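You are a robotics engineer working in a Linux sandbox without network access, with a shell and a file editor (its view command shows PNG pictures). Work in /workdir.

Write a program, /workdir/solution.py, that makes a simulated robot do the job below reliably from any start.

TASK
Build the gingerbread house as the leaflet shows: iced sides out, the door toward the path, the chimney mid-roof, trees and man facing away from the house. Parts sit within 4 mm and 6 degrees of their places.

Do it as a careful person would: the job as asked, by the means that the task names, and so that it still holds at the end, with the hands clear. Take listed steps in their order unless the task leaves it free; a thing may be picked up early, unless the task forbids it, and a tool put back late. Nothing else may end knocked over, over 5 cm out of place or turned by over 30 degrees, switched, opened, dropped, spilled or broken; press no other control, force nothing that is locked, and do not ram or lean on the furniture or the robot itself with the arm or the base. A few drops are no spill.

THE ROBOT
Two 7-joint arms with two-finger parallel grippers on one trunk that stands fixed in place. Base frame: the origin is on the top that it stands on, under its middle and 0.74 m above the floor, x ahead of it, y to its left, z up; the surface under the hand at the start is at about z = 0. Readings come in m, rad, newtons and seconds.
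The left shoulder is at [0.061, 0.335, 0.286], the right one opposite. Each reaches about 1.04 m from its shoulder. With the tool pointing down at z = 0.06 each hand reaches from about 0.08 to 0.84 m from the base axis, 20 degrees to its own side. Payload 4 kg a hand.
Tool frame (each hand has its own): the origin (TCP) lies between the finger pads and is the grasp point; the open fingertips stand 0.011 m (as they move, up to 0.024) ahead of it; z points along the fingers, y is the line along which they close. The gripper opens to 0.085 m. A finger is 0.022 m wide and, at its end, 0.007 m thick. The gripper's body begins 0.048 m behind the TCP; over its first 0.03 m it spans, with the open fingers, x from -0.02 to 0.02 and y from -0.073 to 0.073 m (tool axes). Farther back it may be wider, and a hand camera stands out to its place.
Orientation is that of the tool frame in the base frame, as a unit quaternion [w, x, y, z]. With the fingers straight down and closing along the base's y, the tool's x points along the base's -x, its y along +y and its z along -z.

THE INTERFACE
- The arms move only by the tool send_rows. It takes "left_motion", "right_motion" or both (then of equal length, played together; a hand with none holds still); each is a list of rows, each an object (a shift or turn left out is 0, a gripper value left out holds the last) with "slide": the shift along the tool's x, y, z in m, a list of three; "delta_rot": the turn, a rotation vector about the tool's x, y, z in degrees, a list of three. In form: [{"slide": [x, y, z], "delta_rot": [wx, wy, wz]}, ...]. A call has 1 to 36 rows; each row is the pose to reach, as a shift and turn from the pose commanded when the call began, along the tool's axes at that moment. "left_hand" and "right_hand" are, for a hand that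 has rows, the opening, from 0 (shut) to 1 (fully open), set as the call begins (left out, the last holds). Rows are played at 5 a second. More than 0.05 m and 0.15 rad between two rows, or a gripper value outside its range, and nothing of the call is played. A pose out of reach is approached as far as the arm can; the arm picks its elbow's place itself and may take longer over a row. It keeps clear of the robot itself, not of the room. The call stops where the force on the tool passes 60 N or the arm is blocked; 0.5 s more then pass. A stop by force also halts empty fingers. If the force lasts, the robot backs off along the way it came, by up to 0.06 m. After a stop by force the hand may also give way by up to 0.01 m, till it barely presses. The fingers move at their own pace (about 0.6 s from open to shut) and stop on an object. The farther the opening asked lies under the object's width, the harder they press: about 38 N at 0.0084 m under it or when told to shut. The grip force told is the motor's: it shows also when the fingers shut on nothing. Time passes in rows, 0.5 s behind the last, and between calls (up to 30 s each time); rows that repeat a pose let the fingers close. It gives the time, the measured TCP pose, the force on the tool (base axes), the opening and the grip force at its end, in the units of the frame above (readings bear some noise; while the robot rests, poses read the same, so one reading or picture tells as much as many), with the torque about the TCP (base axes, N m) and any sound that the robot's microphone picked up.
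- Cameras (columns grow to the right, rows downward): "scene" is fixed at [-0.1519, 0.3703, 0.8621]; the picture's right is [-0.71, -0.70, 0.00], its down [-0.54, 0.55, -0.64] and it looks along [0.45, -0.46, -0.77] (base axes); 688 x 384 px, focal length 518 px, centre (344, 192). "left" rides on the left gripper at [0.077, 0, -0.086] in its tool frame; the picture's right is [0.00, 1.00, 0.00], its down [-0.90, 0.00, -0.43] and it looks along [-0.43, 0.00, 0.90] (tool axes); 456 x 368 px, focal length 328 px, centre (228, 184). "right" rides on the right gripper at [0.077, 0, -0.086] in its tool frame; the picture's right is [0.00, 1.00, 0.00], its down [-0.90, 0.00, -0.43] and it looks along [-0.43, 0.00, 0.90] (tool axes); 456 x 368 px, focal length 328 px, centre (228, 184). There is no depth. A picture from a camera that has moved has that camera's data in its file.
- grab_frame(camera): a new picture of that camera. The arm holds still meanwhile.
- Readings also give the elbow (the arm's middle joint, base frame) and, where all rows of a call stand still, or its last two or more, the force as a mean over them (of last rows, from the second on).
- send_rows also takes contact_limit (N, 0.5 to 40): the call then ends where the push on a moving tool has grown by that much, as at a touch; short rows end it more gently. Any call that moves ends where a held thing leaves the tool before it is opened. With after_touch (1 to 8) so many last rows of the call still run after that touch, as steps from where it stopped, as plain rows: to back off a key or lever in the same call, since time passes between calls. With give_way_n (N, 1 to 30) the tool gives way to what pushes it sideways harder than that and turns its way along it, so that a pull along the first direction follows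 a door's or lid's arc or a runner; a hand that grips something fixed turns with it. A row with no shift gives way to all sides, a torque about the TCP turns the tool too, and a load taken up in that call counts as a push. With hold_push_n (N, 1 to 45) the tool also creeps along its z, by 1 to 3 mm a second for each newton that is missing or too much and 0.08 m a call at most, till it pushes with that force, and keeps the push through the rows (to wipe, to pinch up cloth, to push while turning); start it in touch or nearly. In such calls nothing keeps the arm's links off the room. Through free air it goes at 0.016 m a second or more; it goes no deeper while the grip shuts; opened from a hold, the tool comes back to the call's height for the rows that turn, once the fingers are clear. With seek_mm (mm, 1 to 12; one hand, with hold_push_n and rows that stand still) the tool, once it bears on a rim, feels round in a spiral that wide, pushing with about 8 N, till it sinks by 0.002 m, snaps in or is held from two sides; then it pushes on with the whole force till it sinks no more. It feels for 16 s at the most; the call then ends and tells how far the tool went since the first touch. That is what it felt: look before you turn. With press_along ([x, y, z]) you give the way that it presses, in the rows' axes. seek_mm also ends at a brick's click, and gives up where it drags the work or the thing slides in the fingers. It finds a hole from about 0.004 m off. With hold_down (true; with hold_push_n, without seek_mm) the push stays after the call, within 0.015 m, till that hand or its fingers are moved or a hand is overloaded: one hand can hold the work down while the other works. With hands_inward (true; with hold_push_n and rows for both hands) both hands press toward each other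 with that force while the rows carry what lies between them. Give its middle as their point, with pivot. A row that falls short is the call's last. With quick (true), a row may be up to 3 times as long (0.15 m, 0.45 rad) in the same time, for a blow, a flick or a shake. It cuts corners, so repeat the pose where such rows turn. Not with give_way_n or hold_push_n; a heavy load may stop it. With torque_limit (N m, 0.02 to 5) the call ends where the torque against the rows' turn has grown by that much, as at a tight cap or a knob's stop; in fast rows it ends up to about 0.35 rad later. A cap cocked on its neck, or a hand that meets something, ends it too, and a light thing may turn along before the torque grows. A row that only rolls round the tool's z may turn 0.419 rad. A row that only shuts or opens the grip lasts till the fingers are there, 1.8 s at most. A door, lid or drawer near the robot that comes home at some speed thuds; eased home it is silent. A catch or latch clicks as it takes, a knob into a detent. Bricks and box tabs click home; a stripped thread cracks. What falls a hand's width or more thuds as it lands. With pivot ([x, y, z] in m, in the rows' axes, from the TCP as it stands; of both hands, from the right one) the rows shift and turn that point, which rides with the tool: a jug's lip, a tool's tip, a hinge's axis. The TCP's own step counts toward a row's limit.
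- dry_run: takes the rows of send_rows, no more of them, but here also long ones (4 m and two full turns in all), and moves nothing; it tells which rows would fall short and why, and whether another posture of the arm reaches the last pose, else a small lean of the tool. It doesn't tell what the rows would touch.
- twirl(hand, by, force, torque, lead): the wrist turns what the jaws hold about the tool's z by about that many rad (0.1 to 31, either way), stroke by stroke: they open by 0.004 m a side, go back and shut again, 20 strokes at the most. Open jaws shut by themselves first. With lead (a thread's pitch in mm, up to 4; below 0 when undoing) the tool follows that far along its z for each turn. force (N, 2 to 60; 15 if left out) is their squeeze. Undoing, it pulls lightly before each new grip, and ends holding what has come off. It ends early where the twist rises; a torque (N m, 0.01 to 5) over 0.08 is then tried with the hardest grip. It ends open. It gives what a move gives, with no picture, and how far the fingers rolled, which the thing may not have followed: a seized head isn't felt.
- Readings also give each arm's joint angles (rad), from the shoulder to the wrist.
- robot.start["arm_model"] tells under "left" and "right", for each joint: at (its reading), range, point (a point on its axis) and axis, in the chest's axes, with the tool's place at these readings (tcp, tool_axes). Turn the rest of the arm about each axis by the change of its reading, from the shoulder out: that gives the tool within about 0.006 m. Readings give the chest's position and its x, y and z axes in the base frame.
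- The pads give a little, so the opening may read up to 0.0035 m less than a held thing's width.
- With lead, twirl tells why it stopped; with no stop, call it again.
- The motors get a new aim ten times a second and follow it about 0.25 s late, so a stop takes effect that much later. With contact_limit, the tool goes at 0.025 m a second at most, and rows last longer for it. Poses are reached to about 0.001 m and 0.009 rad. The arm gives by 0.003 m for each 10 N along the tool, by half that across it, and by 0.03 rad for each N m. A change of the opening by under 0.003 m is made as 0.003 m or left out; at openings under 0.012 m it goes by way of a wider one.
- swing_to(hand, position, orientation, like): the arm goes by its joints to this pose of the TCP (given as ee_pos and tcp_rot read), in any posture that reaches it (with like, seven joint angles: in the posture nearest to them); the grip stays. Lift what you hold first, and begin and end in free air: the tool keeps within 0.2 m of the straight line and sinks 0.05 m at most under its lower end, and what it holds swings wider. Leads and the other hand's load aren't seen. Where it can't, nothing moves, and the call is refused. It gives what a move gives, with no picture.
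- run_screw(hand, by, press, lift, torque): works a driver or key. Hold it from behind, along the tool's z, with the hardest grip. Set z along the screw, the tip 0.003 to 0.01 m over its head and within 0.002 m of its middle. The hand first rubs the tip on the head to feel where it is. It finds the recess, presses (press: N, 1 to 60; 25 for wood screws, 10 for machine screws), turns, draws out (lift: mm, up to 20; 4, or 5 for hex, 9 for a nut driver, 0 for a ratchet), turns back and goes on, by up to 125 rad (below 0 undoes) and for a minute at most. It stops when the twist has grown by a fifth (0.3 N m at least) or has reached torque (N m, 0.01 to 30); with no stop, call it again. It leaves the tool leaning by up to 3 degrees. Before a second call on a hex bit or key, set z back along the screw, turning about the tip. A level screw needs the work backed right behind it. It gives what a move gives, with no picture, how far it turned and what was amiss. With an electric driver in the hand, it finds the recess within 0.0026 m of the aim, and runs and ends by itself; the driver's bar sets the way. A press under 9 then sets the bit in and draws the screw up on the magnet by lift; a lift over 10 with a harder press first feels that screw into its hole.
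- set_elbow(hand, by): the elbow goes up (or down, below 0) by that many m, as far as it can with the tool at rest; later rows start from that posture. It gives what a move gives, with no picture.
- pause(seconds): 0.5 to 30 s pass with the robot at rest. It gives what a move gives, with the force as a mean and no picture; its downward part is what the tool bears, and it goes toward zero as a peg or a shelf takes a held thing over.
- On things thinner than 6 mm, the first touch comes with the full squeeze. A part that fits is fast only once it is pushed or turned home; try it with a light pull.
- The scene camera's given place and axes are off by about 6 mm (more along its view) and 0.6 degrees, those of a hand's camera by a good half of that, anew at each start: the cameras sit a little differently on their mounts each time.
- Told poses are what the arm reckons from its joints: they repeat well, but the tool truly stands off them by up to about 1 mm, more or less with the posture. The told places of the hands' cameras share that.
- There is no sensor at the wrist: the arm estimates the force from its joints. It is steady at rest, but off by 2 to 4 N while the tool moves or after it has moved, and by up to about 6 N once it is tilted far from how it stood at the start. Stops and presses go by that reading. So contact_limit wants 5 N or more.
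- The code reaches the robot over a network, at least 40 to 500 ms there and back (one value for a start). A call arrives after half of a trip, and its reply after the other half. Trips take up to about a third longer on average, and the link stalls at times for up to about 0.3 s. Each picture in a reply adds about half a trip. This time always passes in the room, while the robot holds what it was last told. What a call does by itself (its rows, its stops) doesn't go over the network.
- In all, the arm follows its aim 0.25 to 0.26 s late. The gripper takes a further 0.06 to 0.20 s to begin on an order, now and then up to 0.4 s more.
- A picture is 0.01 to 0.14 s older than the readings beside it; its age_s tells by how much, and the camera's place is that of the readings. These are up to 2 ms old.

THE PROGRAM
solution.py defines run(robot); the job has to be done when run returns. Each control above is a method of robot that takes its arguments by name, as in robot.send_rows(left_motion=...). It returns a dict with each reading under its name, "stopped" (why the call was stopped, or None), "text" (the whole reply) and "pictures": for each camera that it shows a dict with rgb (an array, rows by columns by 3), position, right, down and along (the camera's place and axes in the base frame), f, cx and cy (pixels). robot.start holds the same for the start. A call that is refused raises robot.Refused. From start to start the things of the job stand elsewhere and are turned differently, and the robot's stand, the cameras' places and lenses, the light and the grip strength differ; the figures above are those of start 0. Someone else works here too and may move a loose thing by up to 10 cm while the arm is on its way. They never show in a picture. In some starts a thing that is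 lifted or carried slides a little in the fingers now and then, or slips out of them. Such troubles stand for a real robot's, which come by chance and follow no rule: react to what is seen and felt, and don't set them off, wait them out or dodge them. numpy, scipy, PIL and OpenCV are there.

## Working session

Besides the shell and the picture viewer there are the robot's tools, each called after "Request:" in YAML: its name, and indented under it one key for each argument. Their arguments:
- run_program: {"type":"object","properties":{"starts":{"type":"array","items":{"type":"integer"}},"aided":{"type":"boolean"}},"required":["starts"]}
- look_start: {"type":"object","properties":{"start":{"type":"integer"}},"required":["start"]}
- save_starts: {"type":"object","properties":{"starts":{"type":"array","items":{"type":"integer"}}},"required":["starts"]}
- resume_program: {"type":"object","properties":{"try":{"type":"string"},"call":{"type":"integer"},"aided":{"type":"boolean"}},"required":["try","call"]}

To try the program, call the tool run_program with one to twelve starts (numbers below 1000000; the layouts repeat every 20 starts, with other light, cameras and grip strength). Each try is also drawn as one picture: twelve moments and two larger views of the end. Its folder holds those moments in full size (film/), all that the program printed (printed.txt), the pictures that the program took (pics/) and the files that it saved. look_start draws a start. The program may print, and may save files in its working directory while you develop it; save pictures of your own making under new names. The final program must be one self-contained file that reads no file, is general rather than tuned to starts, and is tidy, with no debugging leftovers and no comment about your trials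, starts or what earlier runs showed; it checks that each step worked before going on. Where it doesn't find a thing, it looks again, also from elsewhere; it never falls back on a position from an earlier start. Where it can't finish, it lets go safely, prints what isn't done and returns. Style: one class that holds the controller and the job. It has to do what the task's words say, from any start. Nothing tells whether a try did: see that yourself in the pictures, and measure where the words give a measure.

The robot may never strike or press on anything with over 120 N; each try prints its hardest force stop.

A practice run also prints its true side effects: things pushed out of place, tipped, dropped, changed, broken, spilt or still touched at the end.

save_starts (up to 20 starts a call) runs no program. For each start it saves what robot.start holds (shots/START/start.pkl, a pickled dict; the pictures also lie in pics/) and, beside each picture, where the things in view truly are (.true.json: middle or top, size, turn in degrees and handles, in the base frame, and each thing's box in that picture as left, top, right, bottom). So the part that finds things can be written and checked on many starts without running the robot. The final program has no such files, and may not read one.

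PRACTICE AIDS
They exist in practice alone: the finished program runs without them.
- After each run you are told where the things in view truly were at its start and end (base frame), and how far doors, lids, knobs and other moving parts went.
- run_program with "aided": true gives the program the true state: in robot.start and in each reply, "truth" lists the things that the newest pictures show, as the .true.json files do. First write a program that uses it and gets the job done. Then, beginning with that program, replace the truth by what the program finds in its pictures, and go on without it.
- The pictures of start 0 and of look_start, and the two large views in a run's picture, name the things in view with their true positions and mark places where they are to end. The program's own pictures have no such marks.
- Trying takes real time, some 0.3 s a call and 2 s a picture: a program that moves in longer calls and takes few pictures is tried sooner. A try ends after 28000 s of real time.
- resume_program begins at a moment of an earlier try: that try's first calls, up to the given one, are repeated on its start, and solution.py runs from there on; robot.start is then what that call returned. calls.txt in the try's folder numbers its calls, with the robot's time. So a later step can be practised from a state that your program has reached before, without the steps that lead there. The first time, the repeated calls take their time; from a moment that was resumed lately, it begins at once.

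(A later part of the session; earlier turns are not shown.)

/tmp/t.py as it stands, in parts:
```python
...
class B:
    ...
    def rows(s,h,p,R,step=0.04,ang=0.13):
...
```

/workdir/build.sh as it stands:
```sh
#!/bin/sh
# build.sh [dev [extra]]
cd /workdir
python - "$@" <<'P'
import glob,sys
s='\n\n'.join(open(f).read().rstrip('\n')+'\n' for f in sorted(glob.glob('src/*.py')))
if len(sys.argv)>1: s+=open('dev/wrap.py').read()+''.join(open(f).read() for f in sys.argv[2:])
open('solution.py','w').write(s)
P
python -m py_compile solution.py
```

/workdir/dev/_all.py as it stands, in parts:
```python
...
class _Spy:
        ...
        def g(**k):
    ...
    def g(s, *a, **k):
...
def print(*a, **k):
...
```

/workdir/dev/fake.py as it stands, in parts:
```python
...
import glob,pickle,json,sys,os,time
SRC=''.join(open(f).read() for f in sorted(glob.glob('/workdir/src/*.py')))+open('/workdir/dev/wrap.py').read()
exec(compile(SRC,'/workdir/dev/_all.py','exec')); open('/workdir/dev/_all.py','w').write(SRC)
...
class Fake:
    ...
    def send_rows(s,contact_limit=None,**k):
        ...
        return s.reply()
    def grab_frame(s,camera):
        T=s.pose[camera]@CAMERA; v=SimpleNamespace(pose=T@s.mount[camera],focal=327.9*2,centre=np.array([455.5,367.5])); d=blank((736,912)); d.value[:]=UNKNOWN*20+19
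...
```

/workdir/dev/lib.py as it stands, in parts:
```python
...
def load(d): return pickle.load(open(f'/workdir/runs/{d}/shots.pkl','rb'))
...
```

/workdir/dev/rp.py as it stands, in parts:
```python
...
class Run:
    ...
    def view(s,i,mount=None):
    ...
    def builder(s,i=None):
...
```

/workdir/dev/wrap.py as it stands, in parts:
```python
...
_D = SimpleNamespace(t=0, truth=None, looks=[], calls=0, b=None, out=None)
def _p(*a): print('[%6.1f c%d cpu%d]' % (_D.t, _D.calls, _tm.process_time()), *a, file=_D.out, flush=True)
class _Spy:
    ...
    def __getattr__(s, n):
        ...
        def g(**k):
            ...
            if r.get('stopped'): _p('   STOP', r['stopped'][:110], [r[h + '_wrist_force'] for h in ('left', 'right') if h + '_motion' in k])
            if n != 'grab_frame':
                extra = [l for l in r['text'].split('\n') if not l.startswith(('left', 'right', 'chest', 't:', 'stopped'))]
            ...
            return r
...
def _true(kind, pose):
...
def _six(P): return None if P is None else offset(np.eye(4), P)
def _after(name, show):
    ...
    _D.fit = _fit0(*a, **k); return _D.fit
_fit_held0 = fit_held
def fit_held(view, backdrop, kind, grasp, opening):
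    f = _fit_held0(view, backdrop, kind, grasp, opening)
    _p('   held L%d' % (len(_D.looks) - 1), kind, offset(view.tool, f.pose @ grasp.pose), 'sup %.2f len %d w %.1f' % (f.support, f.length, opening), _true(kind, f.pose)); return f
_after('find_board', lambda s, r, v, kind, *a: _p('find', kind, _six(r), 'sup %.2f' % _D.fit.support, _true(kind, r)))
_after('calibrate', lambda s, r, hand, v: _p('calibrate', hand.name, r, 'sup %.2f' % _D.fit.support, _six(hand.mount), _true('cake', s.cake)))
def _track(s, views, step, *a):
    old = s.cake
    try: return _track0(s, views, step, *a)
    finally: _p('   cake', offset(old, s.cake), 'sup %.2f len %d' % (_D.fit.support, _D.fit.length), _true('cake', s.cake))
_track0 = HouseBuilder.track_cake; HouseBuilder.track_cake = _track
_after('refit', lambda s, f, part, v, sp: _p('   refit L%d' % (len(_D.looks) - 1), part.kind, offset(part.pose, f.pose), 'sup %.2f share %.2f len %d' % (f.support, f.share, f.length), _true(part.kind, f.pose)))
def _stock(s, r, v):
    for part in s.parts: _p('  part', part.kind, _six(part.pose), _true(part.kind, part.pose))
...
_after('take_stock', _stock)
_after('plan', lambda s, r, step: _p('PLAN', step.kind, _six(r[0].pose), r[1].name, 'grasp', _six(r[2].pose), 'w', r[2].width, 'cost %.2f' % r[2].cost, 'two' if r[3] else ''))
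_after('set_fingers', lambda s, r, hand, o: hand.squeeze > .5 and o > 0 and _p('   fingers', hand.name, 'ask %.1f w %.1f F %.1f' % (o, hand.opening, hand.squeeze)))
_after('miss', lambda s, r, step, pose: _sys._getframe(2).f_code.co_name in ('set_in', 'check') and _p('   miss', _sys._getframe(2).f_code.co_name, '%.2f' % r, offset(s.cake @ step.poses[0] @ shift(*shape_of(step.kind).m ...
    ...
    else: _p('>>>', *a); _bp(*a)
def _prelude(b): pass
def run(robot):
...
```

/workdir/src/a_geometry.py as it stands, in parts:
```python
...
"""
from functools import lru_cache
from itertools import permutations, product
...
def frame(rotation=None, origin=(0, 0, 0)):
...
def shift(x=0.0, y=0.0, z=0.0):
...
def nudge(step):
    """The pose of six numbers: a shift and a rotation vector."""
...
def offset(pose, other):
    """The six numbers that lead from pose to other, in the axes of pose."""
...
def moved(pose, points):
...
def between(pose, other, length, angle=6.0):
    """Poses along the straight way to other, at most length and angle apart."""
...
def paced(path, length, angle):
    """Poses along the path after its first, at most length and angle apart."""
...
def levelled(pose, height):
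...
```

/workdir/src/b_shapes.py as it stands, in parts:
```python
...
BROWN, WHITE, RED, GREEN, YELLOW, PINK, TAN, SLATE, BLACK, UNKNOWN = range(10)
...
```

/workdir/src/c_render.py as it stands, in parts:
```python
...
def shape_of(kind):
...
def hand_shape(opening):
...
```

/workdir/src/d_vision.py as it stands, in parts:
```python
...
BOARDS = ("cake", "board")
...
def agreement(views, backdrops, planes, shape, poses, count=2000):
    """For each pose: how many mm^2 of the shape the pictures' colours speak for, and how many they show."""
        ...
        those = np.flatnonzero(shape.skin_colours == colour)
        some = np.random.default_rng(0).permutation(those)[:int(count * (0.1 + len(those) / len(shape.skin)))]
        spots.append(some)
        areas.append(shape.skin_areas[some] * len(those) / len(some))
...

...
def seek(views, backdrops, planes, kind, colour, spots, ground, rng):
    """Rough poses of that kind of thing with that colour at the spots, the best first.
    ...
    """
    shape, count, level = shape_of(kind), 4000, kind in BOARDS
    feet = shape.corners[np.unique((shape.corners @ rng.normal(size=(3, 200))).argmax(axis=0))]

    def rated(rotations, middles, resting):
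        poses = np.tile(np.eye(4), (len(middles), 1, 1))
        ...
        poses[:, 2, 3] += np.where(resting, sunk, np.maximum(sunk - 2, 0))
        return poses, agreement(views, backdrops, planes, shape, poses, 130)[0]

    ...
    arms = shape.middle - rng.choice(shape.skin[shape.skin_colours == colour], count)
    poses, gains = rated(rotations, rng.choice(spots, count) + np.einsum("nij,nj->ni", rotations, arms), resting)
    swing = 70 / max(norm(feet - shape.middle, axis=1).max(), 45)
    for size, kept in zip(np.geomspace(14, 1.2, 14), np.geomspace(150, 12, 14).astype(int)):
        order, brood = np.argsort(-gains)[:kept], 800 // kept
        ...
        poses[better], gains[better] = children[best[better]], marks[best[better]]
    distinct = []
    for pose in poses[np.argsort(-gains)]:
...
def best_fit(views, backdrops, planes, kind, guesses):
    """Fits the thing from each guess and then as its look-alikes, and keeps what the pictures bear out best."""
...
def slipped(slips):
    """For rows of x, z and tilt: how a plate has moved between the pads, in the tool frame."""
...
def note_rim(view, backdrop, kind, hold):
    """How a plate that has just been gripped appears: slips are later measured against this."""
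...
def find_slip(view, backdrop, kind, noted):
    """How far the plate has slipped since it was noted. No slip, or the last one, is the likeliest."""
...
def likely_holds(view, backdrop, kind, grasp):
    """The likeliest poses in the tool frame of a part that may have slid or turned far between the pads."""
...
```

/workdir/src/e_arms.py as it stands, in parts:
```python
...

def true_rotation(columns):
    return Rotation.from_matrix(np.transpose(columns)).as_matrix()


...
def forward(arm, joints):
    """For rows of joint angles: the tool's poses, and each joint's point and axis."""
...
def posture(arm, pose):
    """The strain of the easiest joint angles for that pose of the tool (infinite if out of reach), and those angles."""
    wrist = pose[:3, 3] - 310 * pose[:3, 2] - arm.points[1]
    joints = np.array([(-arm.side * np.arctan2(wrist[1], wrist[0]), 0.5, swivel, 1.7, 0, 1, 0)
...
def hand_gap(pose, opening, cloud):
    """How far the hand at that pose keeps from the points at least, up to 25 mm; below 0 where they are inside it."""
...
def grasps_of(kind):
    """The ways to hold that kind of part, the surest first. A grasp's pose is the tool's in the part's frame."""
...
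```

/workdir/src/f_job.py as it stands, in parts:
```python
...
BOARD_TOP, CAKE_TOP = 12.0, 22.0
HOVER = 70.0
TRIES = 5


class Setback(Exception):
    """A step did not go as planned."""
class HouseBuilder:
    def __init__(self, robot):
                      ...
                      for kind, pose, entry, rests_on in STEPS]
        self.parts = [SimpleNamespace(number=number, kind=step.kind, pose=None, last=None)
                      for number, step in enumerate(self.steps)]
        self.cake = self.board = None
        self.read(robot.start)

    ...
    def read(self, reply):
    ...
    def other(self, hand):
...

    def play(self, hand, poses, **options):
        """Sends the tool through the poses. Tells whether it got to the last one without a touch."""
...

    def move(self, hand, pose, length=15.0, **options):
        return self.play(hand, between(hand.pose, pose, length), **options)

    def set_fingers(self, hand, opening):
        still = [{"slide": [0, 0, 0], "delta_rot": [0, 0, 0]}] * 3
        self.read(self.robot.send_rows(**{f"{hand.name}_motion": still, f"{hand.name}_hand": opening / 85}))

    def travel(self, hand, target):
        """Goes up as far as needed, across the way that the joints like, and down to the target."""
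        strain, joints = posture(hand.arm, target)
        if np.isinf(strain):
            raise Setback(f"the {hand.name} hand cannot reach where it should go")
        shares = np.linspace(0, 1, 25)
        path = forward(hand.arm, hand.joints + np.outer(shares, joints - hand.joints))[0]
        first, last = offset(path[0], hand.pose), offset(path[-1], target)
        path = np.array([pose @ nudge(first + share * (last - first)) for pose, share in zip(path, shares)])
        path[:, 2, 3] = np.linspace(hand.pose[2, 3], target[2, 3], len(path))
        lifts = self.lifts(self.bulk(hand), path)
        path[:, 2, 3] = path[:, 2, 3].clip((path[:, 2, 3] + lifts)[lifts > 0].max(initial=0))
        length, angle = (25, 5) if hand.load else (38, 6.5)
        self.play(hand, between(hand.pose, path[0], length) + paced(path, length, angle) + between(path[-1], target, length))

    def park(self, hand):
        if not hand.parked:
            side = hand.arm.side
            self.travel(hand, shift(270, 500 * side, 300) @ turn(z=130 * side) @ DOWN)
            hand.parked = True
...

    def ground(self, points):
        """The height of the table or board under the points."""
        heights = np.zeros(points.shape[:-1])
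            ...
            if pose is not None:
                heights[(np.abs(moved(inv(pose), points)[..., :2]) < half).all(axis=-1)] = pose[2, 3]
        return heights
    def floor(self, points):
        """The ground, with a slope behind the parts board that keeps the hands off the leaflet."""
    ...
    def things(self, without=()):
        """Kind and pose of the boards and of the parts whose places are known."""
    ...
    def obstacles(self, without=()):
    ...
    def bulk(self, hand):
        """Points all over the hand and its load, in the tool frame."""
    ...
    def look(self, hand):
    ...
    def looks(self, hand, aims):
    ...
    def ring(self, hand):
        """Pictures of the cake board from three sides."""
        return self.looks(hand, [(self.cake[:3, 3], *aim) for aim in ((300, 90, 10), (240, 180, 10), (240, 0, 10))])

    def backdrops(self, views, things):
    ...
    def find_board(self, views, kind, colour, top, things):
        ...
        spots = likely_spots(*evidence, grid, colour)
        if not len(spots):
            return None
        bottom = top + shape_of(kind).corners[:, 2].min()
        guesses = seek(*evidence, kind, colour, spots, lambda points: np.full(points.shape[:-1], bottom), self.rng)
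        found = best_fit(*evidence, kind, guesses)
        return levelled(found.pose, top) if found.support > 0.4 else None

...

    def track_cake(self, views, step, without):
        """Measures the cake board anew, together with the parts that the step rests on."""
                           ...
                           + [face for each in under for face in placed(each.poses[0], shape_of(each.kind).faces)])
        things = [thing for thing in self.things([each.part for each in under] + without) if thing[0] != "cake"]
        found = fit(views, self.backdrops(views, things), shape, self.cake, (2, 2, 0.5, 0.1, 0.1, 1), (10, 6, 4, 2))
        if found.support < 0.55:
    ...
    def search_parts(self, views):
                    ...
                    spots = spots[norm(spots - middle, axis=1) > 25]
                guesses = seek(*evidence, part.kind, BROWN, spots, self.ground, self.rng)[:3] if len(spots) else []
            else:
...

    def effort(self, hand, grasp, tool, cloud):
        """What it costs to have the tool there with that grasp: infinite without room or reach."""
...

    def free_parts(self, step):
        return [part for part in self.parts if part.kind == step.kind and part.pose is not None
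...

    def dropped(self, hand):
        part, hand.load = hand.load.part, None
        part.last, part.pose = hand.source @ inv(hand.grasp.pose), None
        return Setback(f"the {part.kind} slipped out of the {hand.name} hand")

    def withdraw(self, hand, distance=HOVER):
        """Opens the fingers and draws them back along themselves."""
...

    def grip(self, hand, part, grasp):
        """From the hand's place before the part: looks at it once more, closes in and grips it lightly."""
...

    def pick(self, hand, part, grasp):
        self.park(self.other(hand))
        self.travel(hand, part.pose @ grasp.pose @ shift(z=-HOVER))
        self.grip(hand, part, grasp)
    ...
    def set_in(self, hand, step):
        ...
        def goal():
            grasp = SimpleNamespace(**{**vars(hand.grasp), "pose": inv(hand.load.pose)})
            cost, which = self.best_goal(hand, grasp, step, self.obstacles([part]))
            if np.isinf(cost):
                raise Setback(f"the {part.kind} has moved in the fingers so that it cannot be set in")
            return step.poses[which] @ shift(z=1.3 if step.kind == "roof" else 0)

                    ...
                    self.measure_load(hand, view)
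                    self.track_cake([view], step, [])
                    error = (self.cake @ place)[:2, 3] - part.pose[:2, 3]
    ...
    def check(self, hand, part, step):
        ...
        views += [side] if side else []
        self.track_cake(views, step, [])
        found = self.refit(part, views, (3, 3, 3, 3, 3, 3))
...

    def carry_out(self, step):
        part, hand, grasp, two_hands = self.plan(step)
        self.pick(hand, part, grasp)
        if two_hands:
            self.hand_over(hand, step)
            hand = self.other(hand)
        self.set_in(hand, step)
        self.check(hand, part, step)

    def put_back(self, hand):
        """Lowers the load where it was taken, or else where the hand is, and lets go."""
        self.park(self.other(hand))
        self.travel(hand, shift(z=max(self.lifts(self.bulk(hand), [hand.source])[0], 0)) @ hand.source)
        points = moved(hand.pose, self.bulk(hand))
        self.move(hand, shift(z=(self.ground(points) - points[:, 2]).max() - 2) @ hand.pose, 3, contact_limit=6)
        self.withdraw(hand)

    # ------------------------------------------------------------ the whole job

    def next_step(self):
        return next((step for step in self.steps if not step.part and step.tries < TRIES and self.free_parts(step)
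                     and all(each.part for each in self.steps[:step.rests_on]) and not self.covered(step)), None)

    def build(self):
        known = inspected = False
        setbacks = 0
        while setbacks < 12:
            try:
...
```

View /workdir/view/a.png

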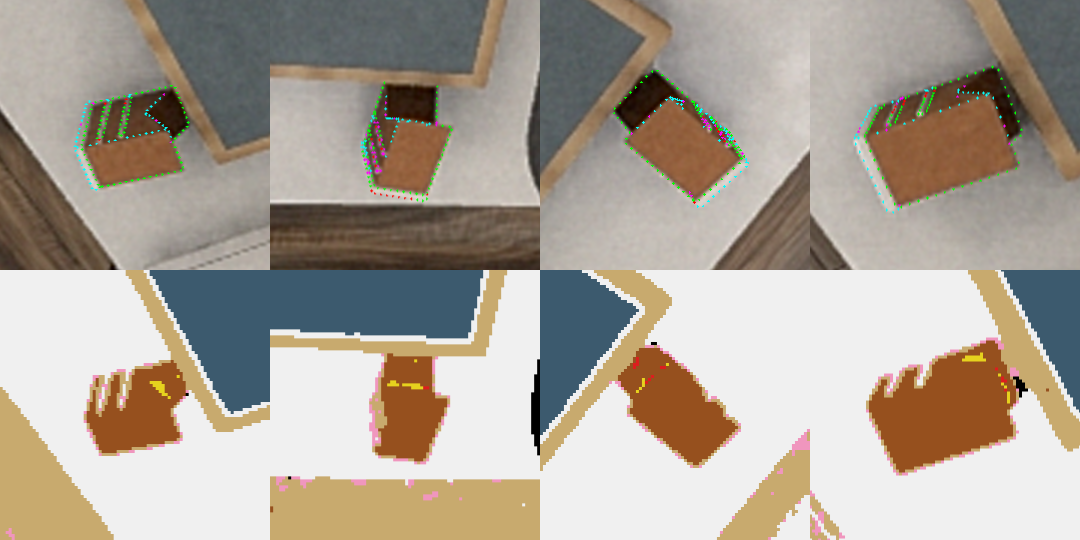

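```bash
cd /workdir && python - <<'P'
from dev.ed import *
sub(F,'''    def ground(self, points):
        """The height of the table or board under the points."""''','''    def ground(self, points, inset=0.0):
        """The height of the table or board under the points, if each board were that much smaller all round."""''')
sub(F,'[..., :2]) < half).all(axis=-1)]','[..., :2]) + inset < half).all(axis=-1)]')
sub(F,'''                guesses = seek(*evidence, part.kind, BROWN, spots, self.ground, self.rng)[:3] if len(spots) else []''',
'''                guesses = seek(*evidence, part.kind, BROWN, spots, partial(self.ground, inset=5), self.rng)''')
sub(A,'import lru_cache','import lru_cache, partial')
sub(D,'''    shape, count, level = shape_of(kind), 4000, kind in BOARDS
''','''    if not len(spots):
        return []
    shape, count, level = shape_of(kind), 4000, kind in BOARDS
''')
sub(F,'''        if not len(spots):
            return None
        bottom =''','''        bottom =''')
sub(F,'''        found = best_fit(*evidence, kind, guesses)
        return levelled(found.pose, top) if found.support > 0.4 else None''','''        found = best_fit(*evidence, kind, guesses) if guesses else None
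        return levelled(found.pose, top) if found and found.support > 0.38 else None''')
P
cat > dev/t32.py <<'P'
from dev.rp import *
R=Run('016_start34'); n=int(sys.argv[1]); idx=list(range(1,n)); views=[R.view(i) for i in idx]; b=R.builder(); T=dict(R.L[24]['things']); b.cake=T['cake']; b.board=T['board']
import os
if not os.path.exists('/tmp/p34.pkl'):
    b.take_stock(views[:12]); pickle.dump([(p.kind,p.pose) for p in b.parts],open('/tmp/p34.pkl','wb'))
for p,(k,P) in zip(b.parts,pickle.load(open('/tmp/p34.pkl','rb'))): p.kind=k; p.pose=None if k=='chimney' else P
ev=b.evidence(views,b.things()); sh=shape_of('chimney'); sp=b.unexplained(ev); print(len(sp),(norm(sp-(420,-341,15),axis=1)<30).sum())
for _ in range(8):
    G=seek(*ev,'chimney',BROWN,sp,partial(b.ground,inset=5),b.rng); f=best_fit(*ev,'chimney',G)
    print(six(f.pose),'%.2f %.2f %d'%(f.support,f.share,f.merit),agreement(*ev,sh,np.array(G))[0].round(),[g[:3,2].round(1) for g in G])
P
python -m dev.t32 13
```

```text
470 333
[ 435.05 -346.97   14.4   -59.99  -60.66   68.89] 0.34 0.33 1038 [1755. 1806. 1713.] [array([-1. ,  0.1,  0.1]), array([-0.9,  0.3,  0.2]), array([-1. , -0. ,  0.3])]
[ 432.76 -349.17   13.35 -109.17    4.25  126.4 ] 0.36 0.32 1084 [1789. 1622. 1507. 1802.] [array([-1. ,  0.2,  0. ]), array([-1. ,  0.2,  0.1]), array([-0.9, -0.2,  0.3]), array([-1. , -0. ,  0.3])]
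[ 436.93 -349.32   15.9   -77.91  -58.64   68.  ] 0.35 0.32 995 [1643. 1631. 1535. 1528.] [array([-1.,  0.,  0.]), array([-1. ,  0.1,  0.1]), array([-0.9, -0.2,  0.3]), array([-0.9, -0.1,  0.5])]
[ 431.4  -350.64   13.61 -106.69   13.83  124.02] 0.36 0.34 1099 [1686. 1813. 1489. 1499.] [array([-1. ,  0.1, -0. ]), array([-1. ,  0.3,  0.1]), array([-0.9, -0.2,  0.3]), array([-1. , -0.2,  0.1])]
[ 433.2  -348.99   10.13 -101.      0.86  132.39] 0.31 0.36 1075 [1770. 1811. 1893. 1425.] [array([-1. ,  0.1,  0.1]), array([-1. ,  0.3,  0.1]), array([-0.9,  0. ,  0.4]), array([-0.9, -0.3,  0.2])]
[ 434.95 -345.03   14.23  -51.73  -61.6    67.43] 0.32 0.35 1065 [1611. 1634. 1743. 1276.] [array([-1.,  0., -0.]), array([-0.9, -0.2,  0.3]), array([-0.9,  0.4,  0. ]), array([-1. , -0.2,  0.2])]
[ 435.29 -347.13   13.76  -62.95  -58.66   73.08] 0.31 0.33 994 [1755. 1593. 1621. 1470.] [array([-1. ,  0.1,  0.1]), array([-1. ,  0.1, -0.1]), array([-0.9,  0. ,  0.4]), array([-0.9, -0.2,  0.3])]
[ 432.2  -350.06   13.3  -110.69    8.22  125.18] 0.37 0.32 1086 [1607. 1830. 1815. 1532.] [array([-1.,  0., -0.]), array([-1. ,  0.1,  0.1]), array([-0.9,  0.3,  0.2]), array([0.6, 0.7, 0.3])]
```

```bash
cd /workdir && cat >> dev/t32.py <<'P'
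P=nudge(np.array([423.78,-321.13,14.65,76.83,63.64,-76.87])); print(P[:3,2]); 
for c in (130,2000): print(agreement(*ev,sh,np.array([P]+G),c))
for d in (-6,-3,3,6): print(d,[agreement(*ev,sh,np.array([shift(*np.eye(3)[k]*d)@P]),130)[0].round() for k in range(3)])
print(b.ground(moved(P,sh.corners),5).max(), moved(P,sh.corners).min(0),moved(P,sh.corners).max(0)); s=sp[norm(sp-(420,-341,15),axis=1)<40]; print(s.min(0),s.max(0),s.mean(0))
P
sed -i 's/range(8)/range(1)/' dev/t32.py; python -m dev.t32 13
```

```text
470 333
[ 433.18 -346.13    9.35 -101.17    1.58  144.38] 0.28 0.37 1060 [1734. 1660. 1810. 1646.] [array([-1. ,  0.1,  0. ]), array([-1. ,  0.1,  0. ]), array([-1. ,  0.3,  0.1]), array([-0.9, -0. ,  0.5])]
[-0.18 -0.98  0.  ]
(array([1948.2 , 2933.69, 2853.73, 2799.22, 2760.99]), array([4420.46, 5948.86, 5810.73, 5889.85, 5704.39]))
(array([2566.95, 1734.44, 1660.04, 1809.82, 1645.75]), array([4461.32, 4948.63, 4607.62, 4957.04, 4790.85]))
-6 [array([643.]), array([828.]), array([1774.])]
-3 [array([1365.]), array([1101.]), array([1968.])]
3 [array([1539.]), array([1766.]), array([1590.])]
6 [array([935.]), array([1272.]), array([1238.])]
0.0 [ 403.74 -365.07   -0.54] [ 435.53 -318.89   30.18]
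[ 405. -375.    3.] [ 435. -310.   51.] [ 419.95 -338.35   21.48]
```

```bash
cd /workdir && python - <<'P'
from dev.ed import *
sub(D,'''        some = np.random.default_rng(0).permutation(those)[:int(count * (0.1 + len(those) / len(shape.skin)))]
''','''        wanted = min(int(count * (0.1 + len(those) / len(shape.skin))), len(those))
        some = those[np.int_((np.arange(wanted) + np.arange(wanted) * 0.618 % 1) * len(those) / wanted)]
''')
sub(D,'def rated(rotations, middles, resting):','def rated(rotations, middles, resting, samples):')
sub(D,'shape, poses, 130)[0]','shape, poses, samples)[0]')
sub(D,'rotations, arms), resting)','rotations, arms), resting, 130)')
cut(D,'    for size, kept in zip(','    distinct = []','''    for size, kept, samples in np.geomspace((14, 150, 130), (1.2, 12, 450), 14):
        kept, brood = int(kept), 800 // int(kept)
        parents = np.repeat(poses[np.argsort(-gains)[:kept]], brood, axis=0)
        steps = rng.normal(size=(len(parents), 6)) * size * rng.uniform(0.3, 1, (len(parents), 1))
        steps[level | (rng.random(len(steps)) < 0.5), 2:5] = steps[::brood] = 0
        turned = Rotation.from_rotvec(swing * steps[:, 3:], degrees=True).as_matrix() @ parents[:, :3, :3]
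        middles = parents[:, :3, :3] @ shape.middle + parents[:, :3, 3] + steps[:, :3]
        children, marks = rated(turned, middles, level, samples)
        best = marks.reshape(kept, brood).argmax(axis=1) + np.arange(kept) * brood
        poses, gains = children[best], marks[best]
''')
P
sed -i 's/range(1):/range(8):/' dev/t32.py; time python -m dev.t32 13
```

```text
470 333
[ 423.95 -320.77   15.08   76.73   64.28  -77.04] 0.91 0.58 3063 [2516. 2521. 2392. 2345.] [array([-0.3, -1. ,  0. ]), array([-0.2, -1. ,  0. ]), array([-0.3, -0.9,  0.2]), array([-0. , -1. ,  0.1])]
[ 423.96 -320.78   15.05   76.72   64.21  -77.06] 0.90 0.58 3039 [2514. 2410. 2320. 2444.] [array([-0.2, -1. ,  0. ]), array([-0.3, -1. ,  0. ]), array([-0., -1.,  0.]), array([-0.4, -0.9,  0.2])]
[ 423.95 -320.77   15.08   76.72   64.27  -77.02] 0.90 0.58 3053 [2515. 2556. 2487.] [array([-0.3, -1. ,  0. ]), array([-0.3, -1. ,  0. ]), array([-0.1, -1. ,  0.1])]
[ 423.95 -320.77   15.08   76.73   64.27  -77.05] 0.90 0.58 3056 [2529. 2472. 2487. 2272.] [array([-0.3, -1. ,  0. ]), array([-0.3, -1. ,  0. ]), array([-0.1, -1. ,  0. ]), array([-0.4, -0.9,  0.2])]
[ 423.96 -320.78   15.07   76.74   64.28  -77.05] 0.90 0.58 3054 [2470. 2481. 2472.] [array([-0.3, -1. ,  0. ]), array([-0.2, -1. ,  0.1]), array([-0.3, -1. ,  0.1])]
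[ 423.95 -320.77   15.08   76.72   64.28  -77.05] 0.91 0.58 3070 [2476. 2585.] [array([-0.3, -1. ,  0.1]), array([-0.2, -1. ,  0. ])]
[ 423.94 -320.77   15.08   76.75   64.28  -76.97] 0.90 0.58 3041 [2464. 2492. 2540. 2460.] [array([-0.2, -1. ,  0.1]), array([-0.2, -1. ,  0.1]), array([-0.2, -1. , -0. ]), array([-0.3, -0.9,  0.2])]
[ 423.94 -320.77   15.08   76.72   64.28  -77.01] 0.90 0.58 3045 [2496. 2492. 2485.] [array([-0.3, -1. ,  0.1]), array([-0.1, -1. ,  0.1]), array([-0.3, -1. ,  0. ])]
[-0.18 -0.98  0.  ]
(array([2492.44, 2307.96, 2388.74, 2385.15]), array([4287.22, 4276.93, 4332.5 , 4217.49]))
(array([2513.75, 2496.2 , 2491.92, 2485.26]), array([4385.95, 4397.08, 4426.1 , 4371.71]))
-6 [array([1390.]), array([1844.]), array([2312.])]
-3 [array([1901.]), array([2142.]), array([2516.])]
3 [array([1925.]), array([2009.]), array([2267.])]
6 [array([1503.]), array([1908.]), array([2087.])]
0.0 [ 403.74 -365.07   -0.54] [ 435.53 -318.89   30.18]
[ 405. -375.    3.] [ 435. -310.   51.] [ 419.95 -338.35   21.48]
real	0m39.518s
user	1m7.460s
sys	0m1.142s
```

```bash
cd /workdir && W=420 ./lg 017_start0 '.' | head -24
```

```text
[0.0 c0] dict_keys(['stopped', 'text', 'every row is in reach', 'truth', 'pictures']) {'stopped': None, 'text': 'every row is in reach', 'every row is in reach': '', 'truth': [{'name': 'cake board', 'centre': [0.309, 0.02, 0.022], 'size': [0.2, 0.2, 0.019], 'yaw': -91.0, 'tilt': 0, 'foot_top_z': [0.012, 0.031]}, {'name': 'gingerbread wall', 'centre': [0.224, 0.212, 0.044], 'size': [0.11, 0.006, 0.063], 'yaw': -91.0, 
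[0.0 c0] 0 150 -150 every row is in reach
[0.0 c0] 0 150 -200 every row is in reach
[0.0 c0] 0 150 -250 left hand would fall short: row 2, 3 (row 2: the arm would meet the other arm; short by 0.065 m and 0.0 rad; no clear posture reaches the last pose from here; it does with the tool turned by [-0.262, 0.0, 0.0] rad about the base axes)
[0.0 c0] 0 150 -300 left hand would fall short: row 1, 2, 3 (row 1: the arm would meet the other arm; short by 0.027 m and 0.0 rad; no clear posture reaches the last pose from here; it does with the tool turned by [-0.524, 0.0, 0.0] rad about the base axes)
[0.0 c0] 0 150 -350 left hand would fall short: row 1, 2, 3 (row 1: the arm would meet the other arm; short by 0.073 m and 0.0 rad; no clear posture reaches the last pose from here)
[0.0 c0] 0 200 -150 every row is in reach
[0.0 c0] 0 200 -200 every row is in reach
[0.0 c0] 0 200 -250 every row is in reach
[0.0 c0] 0 200 -300 left hand would fall short: row 2, 3 (row 2: the arm would meet the other arm; short by 0.118 m and 0.0 rad; no clear posture reaches the last pose from here; it does with the tool turned by [-0.262, 0.0, 0.0] rad about the base axes)
[0.0 c0] 0 200 -350 left hand would fall short: row 1, 2, 3 (row 1: joint 4 at its end (1 is at the shoulder); short by 0.013 m and 0.0 rad; no clear posture reaches the last pose from here; it does with the tool turned by [-0.192, 0.192, 0.0] rad about the base axes)
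[0.0 c0] 0 250 -150 every row is in reach
[0.0 c0] 0 250 -200 every row is in reach
[0.0 c0] 0 250 -250 every row is in reach
[0.0 c0] 0 250 -300 every row is in reach
[0.0 c0] 0 250 -350 left hand would fall short: row 1, 2 (row 1: joint 4 at its end (1 is at the shoulder); short by 0.026 m and 0.0 rad; another posture of the arm reaches the last pose)
[0.0 c0] 0 300 -150 every row is in reach
[0.0 c0] 0 300 -200 every row is in reach
[0.0 c0] 0 300 -250 every row is in reach
[0.0 c0] 0 300 -300 every row is in reach
[0.0 c0] 0 300 -350 left hand would fall short: row 1, 2 (row 1: joint 4 at its end (1 is at the shoulder); short by 0.041 m and 0.0 rad; another posture of the arm reaches the last pose)
[0.0 c0] 180 150 -150 every row is in reach
[0.0 c0] 180 150 -200 every row is in reach
[0.0 c0] 180 150 -250 every row is in reach
```

```bash
cd /workdir && python - <<'P'
from dev.ed import *
sub(F,'''        self.parts = [SimpleNamespace(number=number, kind=step.kind, pose=None, last=None)
                      for number, step in enumerate(self.steps)]
        self.cake = self.board = None
''','''        self.parts = [SimpleNamespace(kind=step.kind, pose=None, last=None) for step in self.steps]
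        self.cake = self.board = None
        self.doubts = []
''')
cut(F,'    def play(','    def move(','''    def rows(self, hand, poses):
        steps = [offset(hand.pose, pose) for pose in poses]
        return {f"{hand.name}_motion": [{"slide": (step[:3] / 1000).tolist(), "delta_rot": step[3:].tolist()} for step in steps]}

    def play(self, hand, poses, **options):
        """Sends the tool through the poses. Tells whether it got to the last one without a touch."""
        hand.parked = False
        for first in range(0, len(poses), 20):
            some = poses[first:first + 20]
            reply = self.robot.send_rows(**self.rows(hand, some + some[-1:]), **options)
            self.read(reply)
            stop = reply["stopped"] or ""
            if hand.load and "left the tool" in stop:
                raise self.dropped(hand)
            if stop and "contact_limit" in options:
                return False
            if stop:
                raise Setback(f"the {hand.name} hand was stopped")
        if norm(offset(hand.pose, poses[-1])) > 6:
            raise Setback(f"the {hand.name} hand did not get where it was sent")
        return True

    def in_reach(self, hand, poses):
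        """Whether the robot itself expects to get through these poses."""
        some = poses[::-(len(poses) // 36 + 1)][::-1]
        return "fall short" not in self.robot.dry_run(**self.rows(hand, some))["text"]

''')
cut(F,'    def set_fingers(','    def park(','''    def set_fingers(self, hand, opening):
        self.read(self.robot.send_rows(**self.rows(hand, [hand.pose] * 3), **{f"{hand.name}_hand": opening / 85}))

    def route(self, hand, target):
        """Poses that lead to the target the way that the joints like, over whatever stands between."""
        strain, joints = posture(hand.arm, target)
        if np.isinf(strain):
            raise Setback(f"the {hand.name} hand cannot reach where it should go")
        shares = np.linspace(0, 1, 25)
        path = forward(hand.arm, hand.joints + np.outer(shares, joints - hand.joints))[0]
        first, last = offset(path[0], hand.pose), offset(path[-1], target)
        path = np.array([pose @ nudge(first + share * (last - first)) for pose, share in zip(path, shares)])
        path[:, 2, 3] = np.linspace(hand.pose[2, 3], target[2, 3], len(path))
        lifts = self.lifts(self.bulk(hand), path)
        needed = maximum_filter(np.where(lifts > 0, path[:, 2, 3] + lifts, 0), 9)
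        path[:, 2, 3] = uniform_filter(np.maximum(path[:, 2, 3], needed), 5, mode="nearest")
        length, angle = (25, 5) if hand.load else (38, 6.5)
        return paced([hand.pose, *path, target], length, angle)

    def travel(self, hand, target):
        self.play(hand, self.route(hand, target))

''')
sub(F,'''        return self.looks(hand, [(self.cake[:3, 3], *aim) for aim in ((300, 90, 10), (240, 180, 10), (240, 0, 10))])''',
'''        return self.looks(hand, [(self.cake[:3, 3] + (0, aside * hand.arm.side, 0), distance, yaw, 10)
                                 for aside, distance, yaw in ((-20, 300, 90), (50, 250, 180), (50, 250, 0))])''')
sub(F,'def track_cake(self, views, step, without):','def track_cake(self, views, step):')
sub(F,'''self.things([each.part for each in under] + without)''','''self.things([each.part for each in under])''')
sub(F,'(2, 2, 0.5, 0.1, 0.1, 1)','(3, 3, 0.5, 0.1, 0.1, 2)')
sub(F,'self.track_cake([view], step, [])','self.track_cake([view], step)')
sub(F,'self.track_cake(views, step, [])','self.track_cake(views, step)')
cut(F,'    def effort(','    def free_parts(','''    def effort(self, hand, grasp, tool, cloud, least_gap=1.5):
        """What it costs to have the tool there with that grasp: infinite without room or reach."""
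        corners = moved(tool, hand_shape(round(grasp.width)).corners)
        if tool[2, 2] > -0.4 or (corners[:, 2] - self.floor(corners)).min() < 0.5:
            return np.inf
        gap = min(hand_gap(pose, grasp.opening, cloud) for pose in (tool, tool @ shift(z=-25), shift(z=20) @ tool))
        if gap < least_gap:
            return np.inf
        strain = max(posture(hand.arm, pose)[0] for pose in (tool, shift(z=40) @ tool @ shift(z=-HOVER)))
        from_other_arm = norm((moved(tool, (0, 0, -WRIST)) - self.other(hand).arm.points[1])[:2])
        return strain + max(6 - gap, 0) ** 2 / 10 + max(200 - from_other_arm, 0) ** 2 / 900

    def doubt(self, hand, tool):
        """What speaks against gripping there: that it was tried before, or is out of reach."""
        return sum(weight for who, pose, weight in self.doubts if who is hand and norm(offset(pose, tool) / AKIN) < 1)

    def best_goal(self, hand, grasp, step, cloud, least_gap=1.5):
        """The cost and the pose of the easiest way round to set the part in."""
        return min(((self.effort(hand, grasp, self.cake @ goal @ grasp.pose, cloud, least_gap), goal) for goal in step.poses),
                   key=lambda option: option[0])

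    def best_way(self, step, part):
        """The hand and grasp that bring this part to its place, if need be by way of the other hand."""
        cloud, picks = self.obstacles([part]), []
        best = SimpleNamespace(cost=np.inf, part=part)
        for grasp, hand in product(grasps_of(step.kind), self.hands):
            if grasp.cost > best.cost:
                break
            tool = part.pose @ grasp.pose
            cost = grasp.cost + self.effort(hand, grasp, tool, cloud) + self.doubt(hand, tool)
            cost += 0.1 * hand.parked + 0.2 * (part.pose[1, 3] * hand.arm.side < 0)
            if cost < best.cost:
                picks.append((cost, hand, grasp))
                cost += self.best_goal(hand, grasp, step, cloud)[0]
            if cost < best.cost:
                best = SimpleNamespace(cost=cost, part=part, hand=hand, grasp=grasp, two_hands=False)
        for cost, hand, grasp in sorted(picks, key=lambda pick: pick[0])[:8]:
            if cost + HAND_OVER < best.cost:
                cost += HAND_OVER + self.meeting(hand, grasp, grasp.pose, part, step)[0]
                if cost < best.cost:
                    best = SimpleNamespace(cost=cost, part=part, hand=hand, grasp=grasp, two_hands=True)
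        return best

    def plan(self, step):
        """The best way to do the step that leaves a good way to do its twin. Strays go first."""
        parts = self.free_parts(step)
        twins = [each for each in self.steps if each.kind == step.kind and each is not step and not each.part]
        ways = [self.best_way(step, part) for part in parts]
        for way in ways:
            way.cost += sum(min(self.best_way(twin, part).cost, 40) for twin in twins for part in parts if part is not way.part)
        best = min(ways, key=lambda way: way.cost - 50 * self.strays(way.part))
        if np.isinf(best.cost):
            raise Setback(f"there is no way to take hold of the {step.kind}")
        return best

''')
sub(F,'HOVER = 70.0\n','HOVER = 70.0\nHAND_OVER = 6.0\nAKIN = (25, 25, 30, 10, 10, 10)\n')
sub(E,'''

def true_rotation''','''WRIST = 310.0


def true_rotation''')
sub(E,'pose[:3, 3] - 310 * pose[:3, 2]','pose[:3, 3] - WRIST * pose[:3, 2]')
cut(F,'    def dropped(','    def withdraw(','''    def dropped(self, hand):
        load, hand.load = hand.load, None
        load.part.last, load.part.pose = load.source, None
        return Setback(f"the {load.part.kind} slipped out of the {hand.name} hand")

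''')
cut(F,'    def grip(','    def pick(','''    def close_up(self, hand, part):
        """Measures a part from close by; where the picture allows it, as resting squarely on the ground."""
        views, shape = [self.look(hand)], shape_of(part.kind)
        found = self.refit(part, views, (3, 3, 2, 2, 2, 3))
        if not found.sure:
            raise Setback(f"the {part.kind} is not where it was")
        up = found.pose[2, :3]
        upright = np.abs(up) == np.abs(up).max()
        squared = frame(Rotation.align_vectors(up, up * upright)[0].as_matrix())
        pose = found.pose @ shift(*shape.middle) @ squared @ shift(*-shape.middle)
        corners = moved(pose, shape.corners)
        part.pose = shift(z=(self.ground(corners) - corners[:, 2]).max()) @ pose
        resting = self.refit(part, views, np.r_[np.where(upright, 0.4, 3), np.where(upright, 3, 0.2)])
        at_rest = norm(offset(found.pose, resting.pose)) < 8 and resting.support > found.support - 0.04
        part.pose = resting.pose if at_rest else found.pose

    def grip(self, hand, part, grasp):
        """From the hand's place before the part: looks at it once more, closes in and grips it lightly."""
        hand.grasp = grasp
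        self.set_fingers(hand, 0)
        self.set_fingers(hand, grasp.opening)
        for _ in range(3):
            self.close_up(hand, part)
            source, tool = part.pose, part.pose @ grasp.pose
            if norm(offset(hand.pose, tool @ shift(z=-HOVER))) < 5:
                break
            self.move(hand, tool @ shift(z=-HOVER))
        near = tool @ shift(z=10 - HOVER)
        self.play(hand, between(hand.pose, near, 5) + between(near, tool, 5), contact_limit=7)
        for tighter in (0, 1.2, 2.4) if norm(offset(hand.pose, tool)[:3]) < 4 else ():
            self.set_fingers(hand, grasp.shut - tighter)
            if hand.squeeze > 2:
                hold = nudge(offset(hand.pose, tool) * (1, 0, 1, 0, 1, 0)) @ inv(grasp.pose)
                hand.load = SimpleNamespace(part=part, source=source, first=hold, pose=hold, rim=None)
                if grasp.face:
                    hand.load.rim = note_rim(*self.behind_load(hand, self.look(hand)), hold)
                return
            self.set_fingers(hand, grasp.opening)
        self.withdraw(hand)
        raise Setback(f"the {hand.name} hand got no hold on the {part.kind}")

    def behind_load(self, hand, view):
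        return view, self.backdrops([view], self.things([hand.load.part]))[0], hand.load.part.kind

    def measure_load(self, hand, view):
        """Finds how the part sits in the fingers."""
        load, seen = hand.load, self.behind_load(hand, view)
        squash = min(hand.opening / hand.grasp.width, 1) - 1.01
        if load.rim:
            load.rim.slip = find_slip(*seen, load.rim)
            found = fit_held(*seen, slipped(load.rim.slip[None]) @ load.first, (0.5, 0.5, 0.1, 0.7, 0.1, 0.7), squash)
        else:
            found = fit_held(*seen, [load.first], (1, 0.7, 1, 1.5, 1.5, 1.5), squash)
            shifted = fit_held(*seen, [load.first, *likely_holds(*seen, hand.grasp)], (4, 1, 4, 6, 6, 6), squash)
            if shifted.support > found.support + 0.07:
                found, load.first = shifted, inv(view.tool) @ shifted.pose
        if found.support < 0.5:
            raise Setback(f"the {load.part.kind} sits badly in the hand") if hand.squeeze > 1 else self.dropped(hand)
        load.pose, load.part.pose = inv(view.tool) @ found.pose, found.pose

''')
sub(F,'''            cost, which = self.best_goal(hand, grasp, step, self.obstacles([part]))''','''            cost, pose = self.best_goal(hand, grasp, step, self.obstacles([part]), 0)''')
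sub(F,'return step.poses[which] @ shift(','return pose @ shift(')
cut(F,'    def carry_out(','    # ------------------------------------------------------------ the whole','''    def carry_out(self, step):
        while True:
            way = self.plan(step)
            hand, tool = way.hand, way.part.pose @ way.grasp.pose
            self.park(self.other(hand))
            if self.doubt(hand, tool) >= 20 or self.in_reach(hand, [tool] + self.route(hand, tool @ shift(z=-HOVER))[::-1]):
                break
            self.doubts.append((hand, tool, 20))
        self.doubts.append((hand, tool, 1))
        self.pick(hand, way.part, way.grasp)
        if way.two_hands:
            self.hand_over(hand, step)
            hand = self.other(hand)
        self.set_in(hand, step)
        self.check(hand, way.part, step)

    def put_back(self, hand):
        """Lowers the load where it was taken till it touches, and lets go."""
        self.park(self.other(hand))
        tool = hand.load.source @ inv(hand.load.pose)
        self.travel(hand, shift(z=max(self.lifts(self.bulk(hand), [tool])[0], 0)) @ tool)
        points = moved(hand.pose, self.bulk(hand))
        self.move(hand, shift(z=(self.ground(points) - points[:, 2]).max() - 2) @ hand.pose, 3, contact_limit=6)
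        self.withdraw(hand)

''')
sub(F,'self.in_reach(hand, [tool] + self.route(hand, tool @ shift(z=-HOVER))[::-1])','self.in_reach(hand, self.route(hand, tool @ shift(z=-HOVER)) + [tool])')
sub(F,'''    def pick(self, hand, part, grasp):
        self.park(self.other(hand))
''','''    def pick(self, hand, part, grasp):
''')
W='/workdir/dev/wrap.py'
cut(W,'_fit_held0 = fit_held',"_after('find_board'",'''_fit_held0 = fit_held
def fit_held(*a):
    f = _fit_held0(*a); _D.sups.append(f.support); return f
_D.sups = []
_measure0 = HouseBuilder.measure_load
def _measure(s, hand, view):
    _D.sups = []; load = hand.load
    try: _measure0(s, hand, view)
    finally: _p('   held L%d' % (len(_D.looks) - 1), load.part.kind, offset(np.eye(4), load.pose @ hand.grasp.pose), load.rim.slip if load.rim else '', 'sup', *['%.2f' % x for x in _D.sups], 'w %.1f' % hand.opening, _true(load.part.kind, view.tool @ load.pose))
HouseBuilder.measure_load = _measure
_after('close_up', lambda s, r, hand, part: _p('   close', part.kind, _six(part.pose), _true(part.kind, part.pose)))
_after('in_reach', lambda s, r, hand, poses: r or _p('   NOT IN REACH', _D.text))
''')
cut(W,"_after('plan'","_after('set_fingers'","""_after('plan', lambda s, r, step: _p('PLAN', step.kind, _six(r.part.pose), r.hand.name, 'grasp', _six(r.grasp.pose), 'w', r.grasp.width, 'cost %.2f/%.2f' % (r.grasp.cost, r.cost), 'two' if r.two_hands else ''))
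""")
sub(W,"            if n != 'grab_frame':","            _D.text = r.get('text')\n            if n not in ('grab_frame', 'dry_run'):")
sub('/workdir/dev/fake.py','    def grab_frame(','''    def dry_run(s,**k): return dict(text='every row is in reach')
    def grab_frame(''')
P
python dev/fake.py; mkdir -p runs/fake; cp /tmp/fake/log.txt runs/fake/; ./lg fake 'PLAN|>>>|!!!|miss check|Trace|Error|END|close|File'
```

```text
The gingerbread house is built.
[53.2 c31] PLAN wall [275.6 209.3 12.3 0. 0.1 -89.] right grasp [0. 0. 53.9 0. 180. 0.] w 5.8 cost 0.20/0.60 
[58.9 c36] close wall [275.6 209.5 12. 0. 0. -89.] ERR [-0.1 0.1 0.] yaw -89.0/None tilt None
[89.1 c55] miss check 0.06 [0.2 -0. 0.1 -0.2 0. 0.1]
[89.1 c55] PLAN wall [215.8 208.2 12.5 0.1 0.1 -89.1] right grasp [0. 0. 46.9 0. 180. 0.] w 5.8 cost 0.00/0.20 
[98.3 c61] close wall [215.7 208.4 12.1 0. -0. -88.9] ERR [-0. 0.1 0.1] yaw -88.9/None tilt None
[121.1 c78] miss check 0.09 [0.3 0. 0. -0.1 0. 0.1]
[121.1 c78] PLAN door gable [340.3 215.5 12. -0.1 0.1 -88.9] right grasp [0. 0. 83.8 0. 180. 0.] w 5.8 cost 0.00/0.20 
[124.8 c83] close door gable [340.6 215.6 12. 0. -0. -89.] ERR [-0. 0.1 0.] yaw -89.0/None tilt None
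[149.9 c101] miss check 0.08 [0.2 -0.1 -0.2 -0.1 -0.1 -0.]
[149.9 c101] PLAN window gable [410.4 216.8 12. 0. 0.2 -88.9] left grasp [0. 0. 83.8 180. 0. 0.] w 5.8 cost 0.00/0.10 
[160.4 c108] close window gable [410.6 216.6 12. -0. 0. -89.] ERR [0. -0.1 0.] yaw -89.0/None tilt None
[191.6 c127] miss check 0.11 [-0.1 -0.3 -0.2 -0.1 -0. 0.1]
[191.6 c127] PLAN roof [380.4 -168.7 15.1 -69.7 68.2 -68.7] right grasp [0. -28.8 34. 0. 127.3 127.3] w 18.6 cost 0.00/1.84 
[200.8 c133] close roof [380.3 -168.9 14.9 -69.8 68.5 -68.5] ERR [-0. 0. -0.1] yaw -88.9/None tilt None
[233.0 c151] miss check 0.33 [0.1 1. 0.4 -0.2 0. -0.]
[233.0 c151] PLAN roof [281.5 -170.6 15.2 -69.9 68.4 -68.6] left grasp [0. -28.8 34. 0. 127.3 127.3] w 18.6 cost 0.00/1.26 
[247.4 c159] close roof [281.3 -170.6 14.9 -69.8 68.5 -68.5] ERR [-0. 0. -0.1] yaw -89.0/None tilt None
[273.3 c176] miss check 0.36 [0.1 1.1 0.4 -0.2 -0. -0.1]
[273.3 c176] PLAN chimney [349. -279.1 12.4 -0.7 0.5 -149.] left grasp [0. 0. 43.2 0. 180. 0.] w 23.8 cost 0.00/0.20 
[278.2 c181] close chimney [349.3 -279.3 12.1 -0. 0. -149.] ERR [0.1 0.2 0.1] yaw -149.0/None tilt None
[302.9 c198] miss check 0.57 [-0.7 0. -1.7 0.4 0.2 180.]
[302.9 c198] PLAN tree [236.9 -126.4 12.2 0.2 -0.2 -88.5] right grasp [-4.1 0. 48.1 0. 165. 0.] w 5.8 cost 0.38/1.09 
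[312.3 c204] close tree [236.5 -126.1 12. 0. -0. -88.8] ERR [-0. 0.3 0.] yaw -88.8/None tilt None
[334.3 c221] miss check 0.11 [0.4 0. 0. -0.1 0.1 -0.1]
[334.3 c221] PLAN tree [238.8 -261.3 12.8 -0.3 0.3 -89.4] left grasp [0. 0. 56.8 180. 0. 0.] w 5.8 cost 0.20/0.69 
[349.3 c229] close tree [239. -261.6 12. -0. 0. -89.] ERR [0.1 -0.2 0.] yaw -89.0/None tilt None
[371.3 c246] miss check 0.09 [-0.2 0.1 -0.2 -0.1 -0.1 0.1]
[371.3 c246] PLAN man [237.7 -193.8 12.1 -0.6 -0.4 -88.5] left grasp [5.4 0. 50.1 178.5 0. -23.5] w 5.8 cost 0.58/0.84 
[377.2 c251] close man [237.6 -193.7 12. -0. 0. -88.1] ERR [-0.1 -0.3 0.] yaw -88.1/None tilt None
[398.6 c268] miss check 0.13 [-0.4 0.1 -0.1 -0.1 0.1 -0.6]
[419.3 c278] >>> The gingerbread house is built.
[419.3 c278] END
```

```bash
cd /workdir && python - <<'P'
from dev.ed import *
sub(F,'TRIES = 5\n','TRIES, SETBACKS = 5, 12\n')
sub(F,'while setbacks < 12:','while setbacks < SETBACKS:')
sub('/workdir/dev/wrap.py','def _prelude(b): pass','SETBACKS = 3\ndef _prelude(b): pass')
P
./build.sh dev
```

```text
(no output)
```

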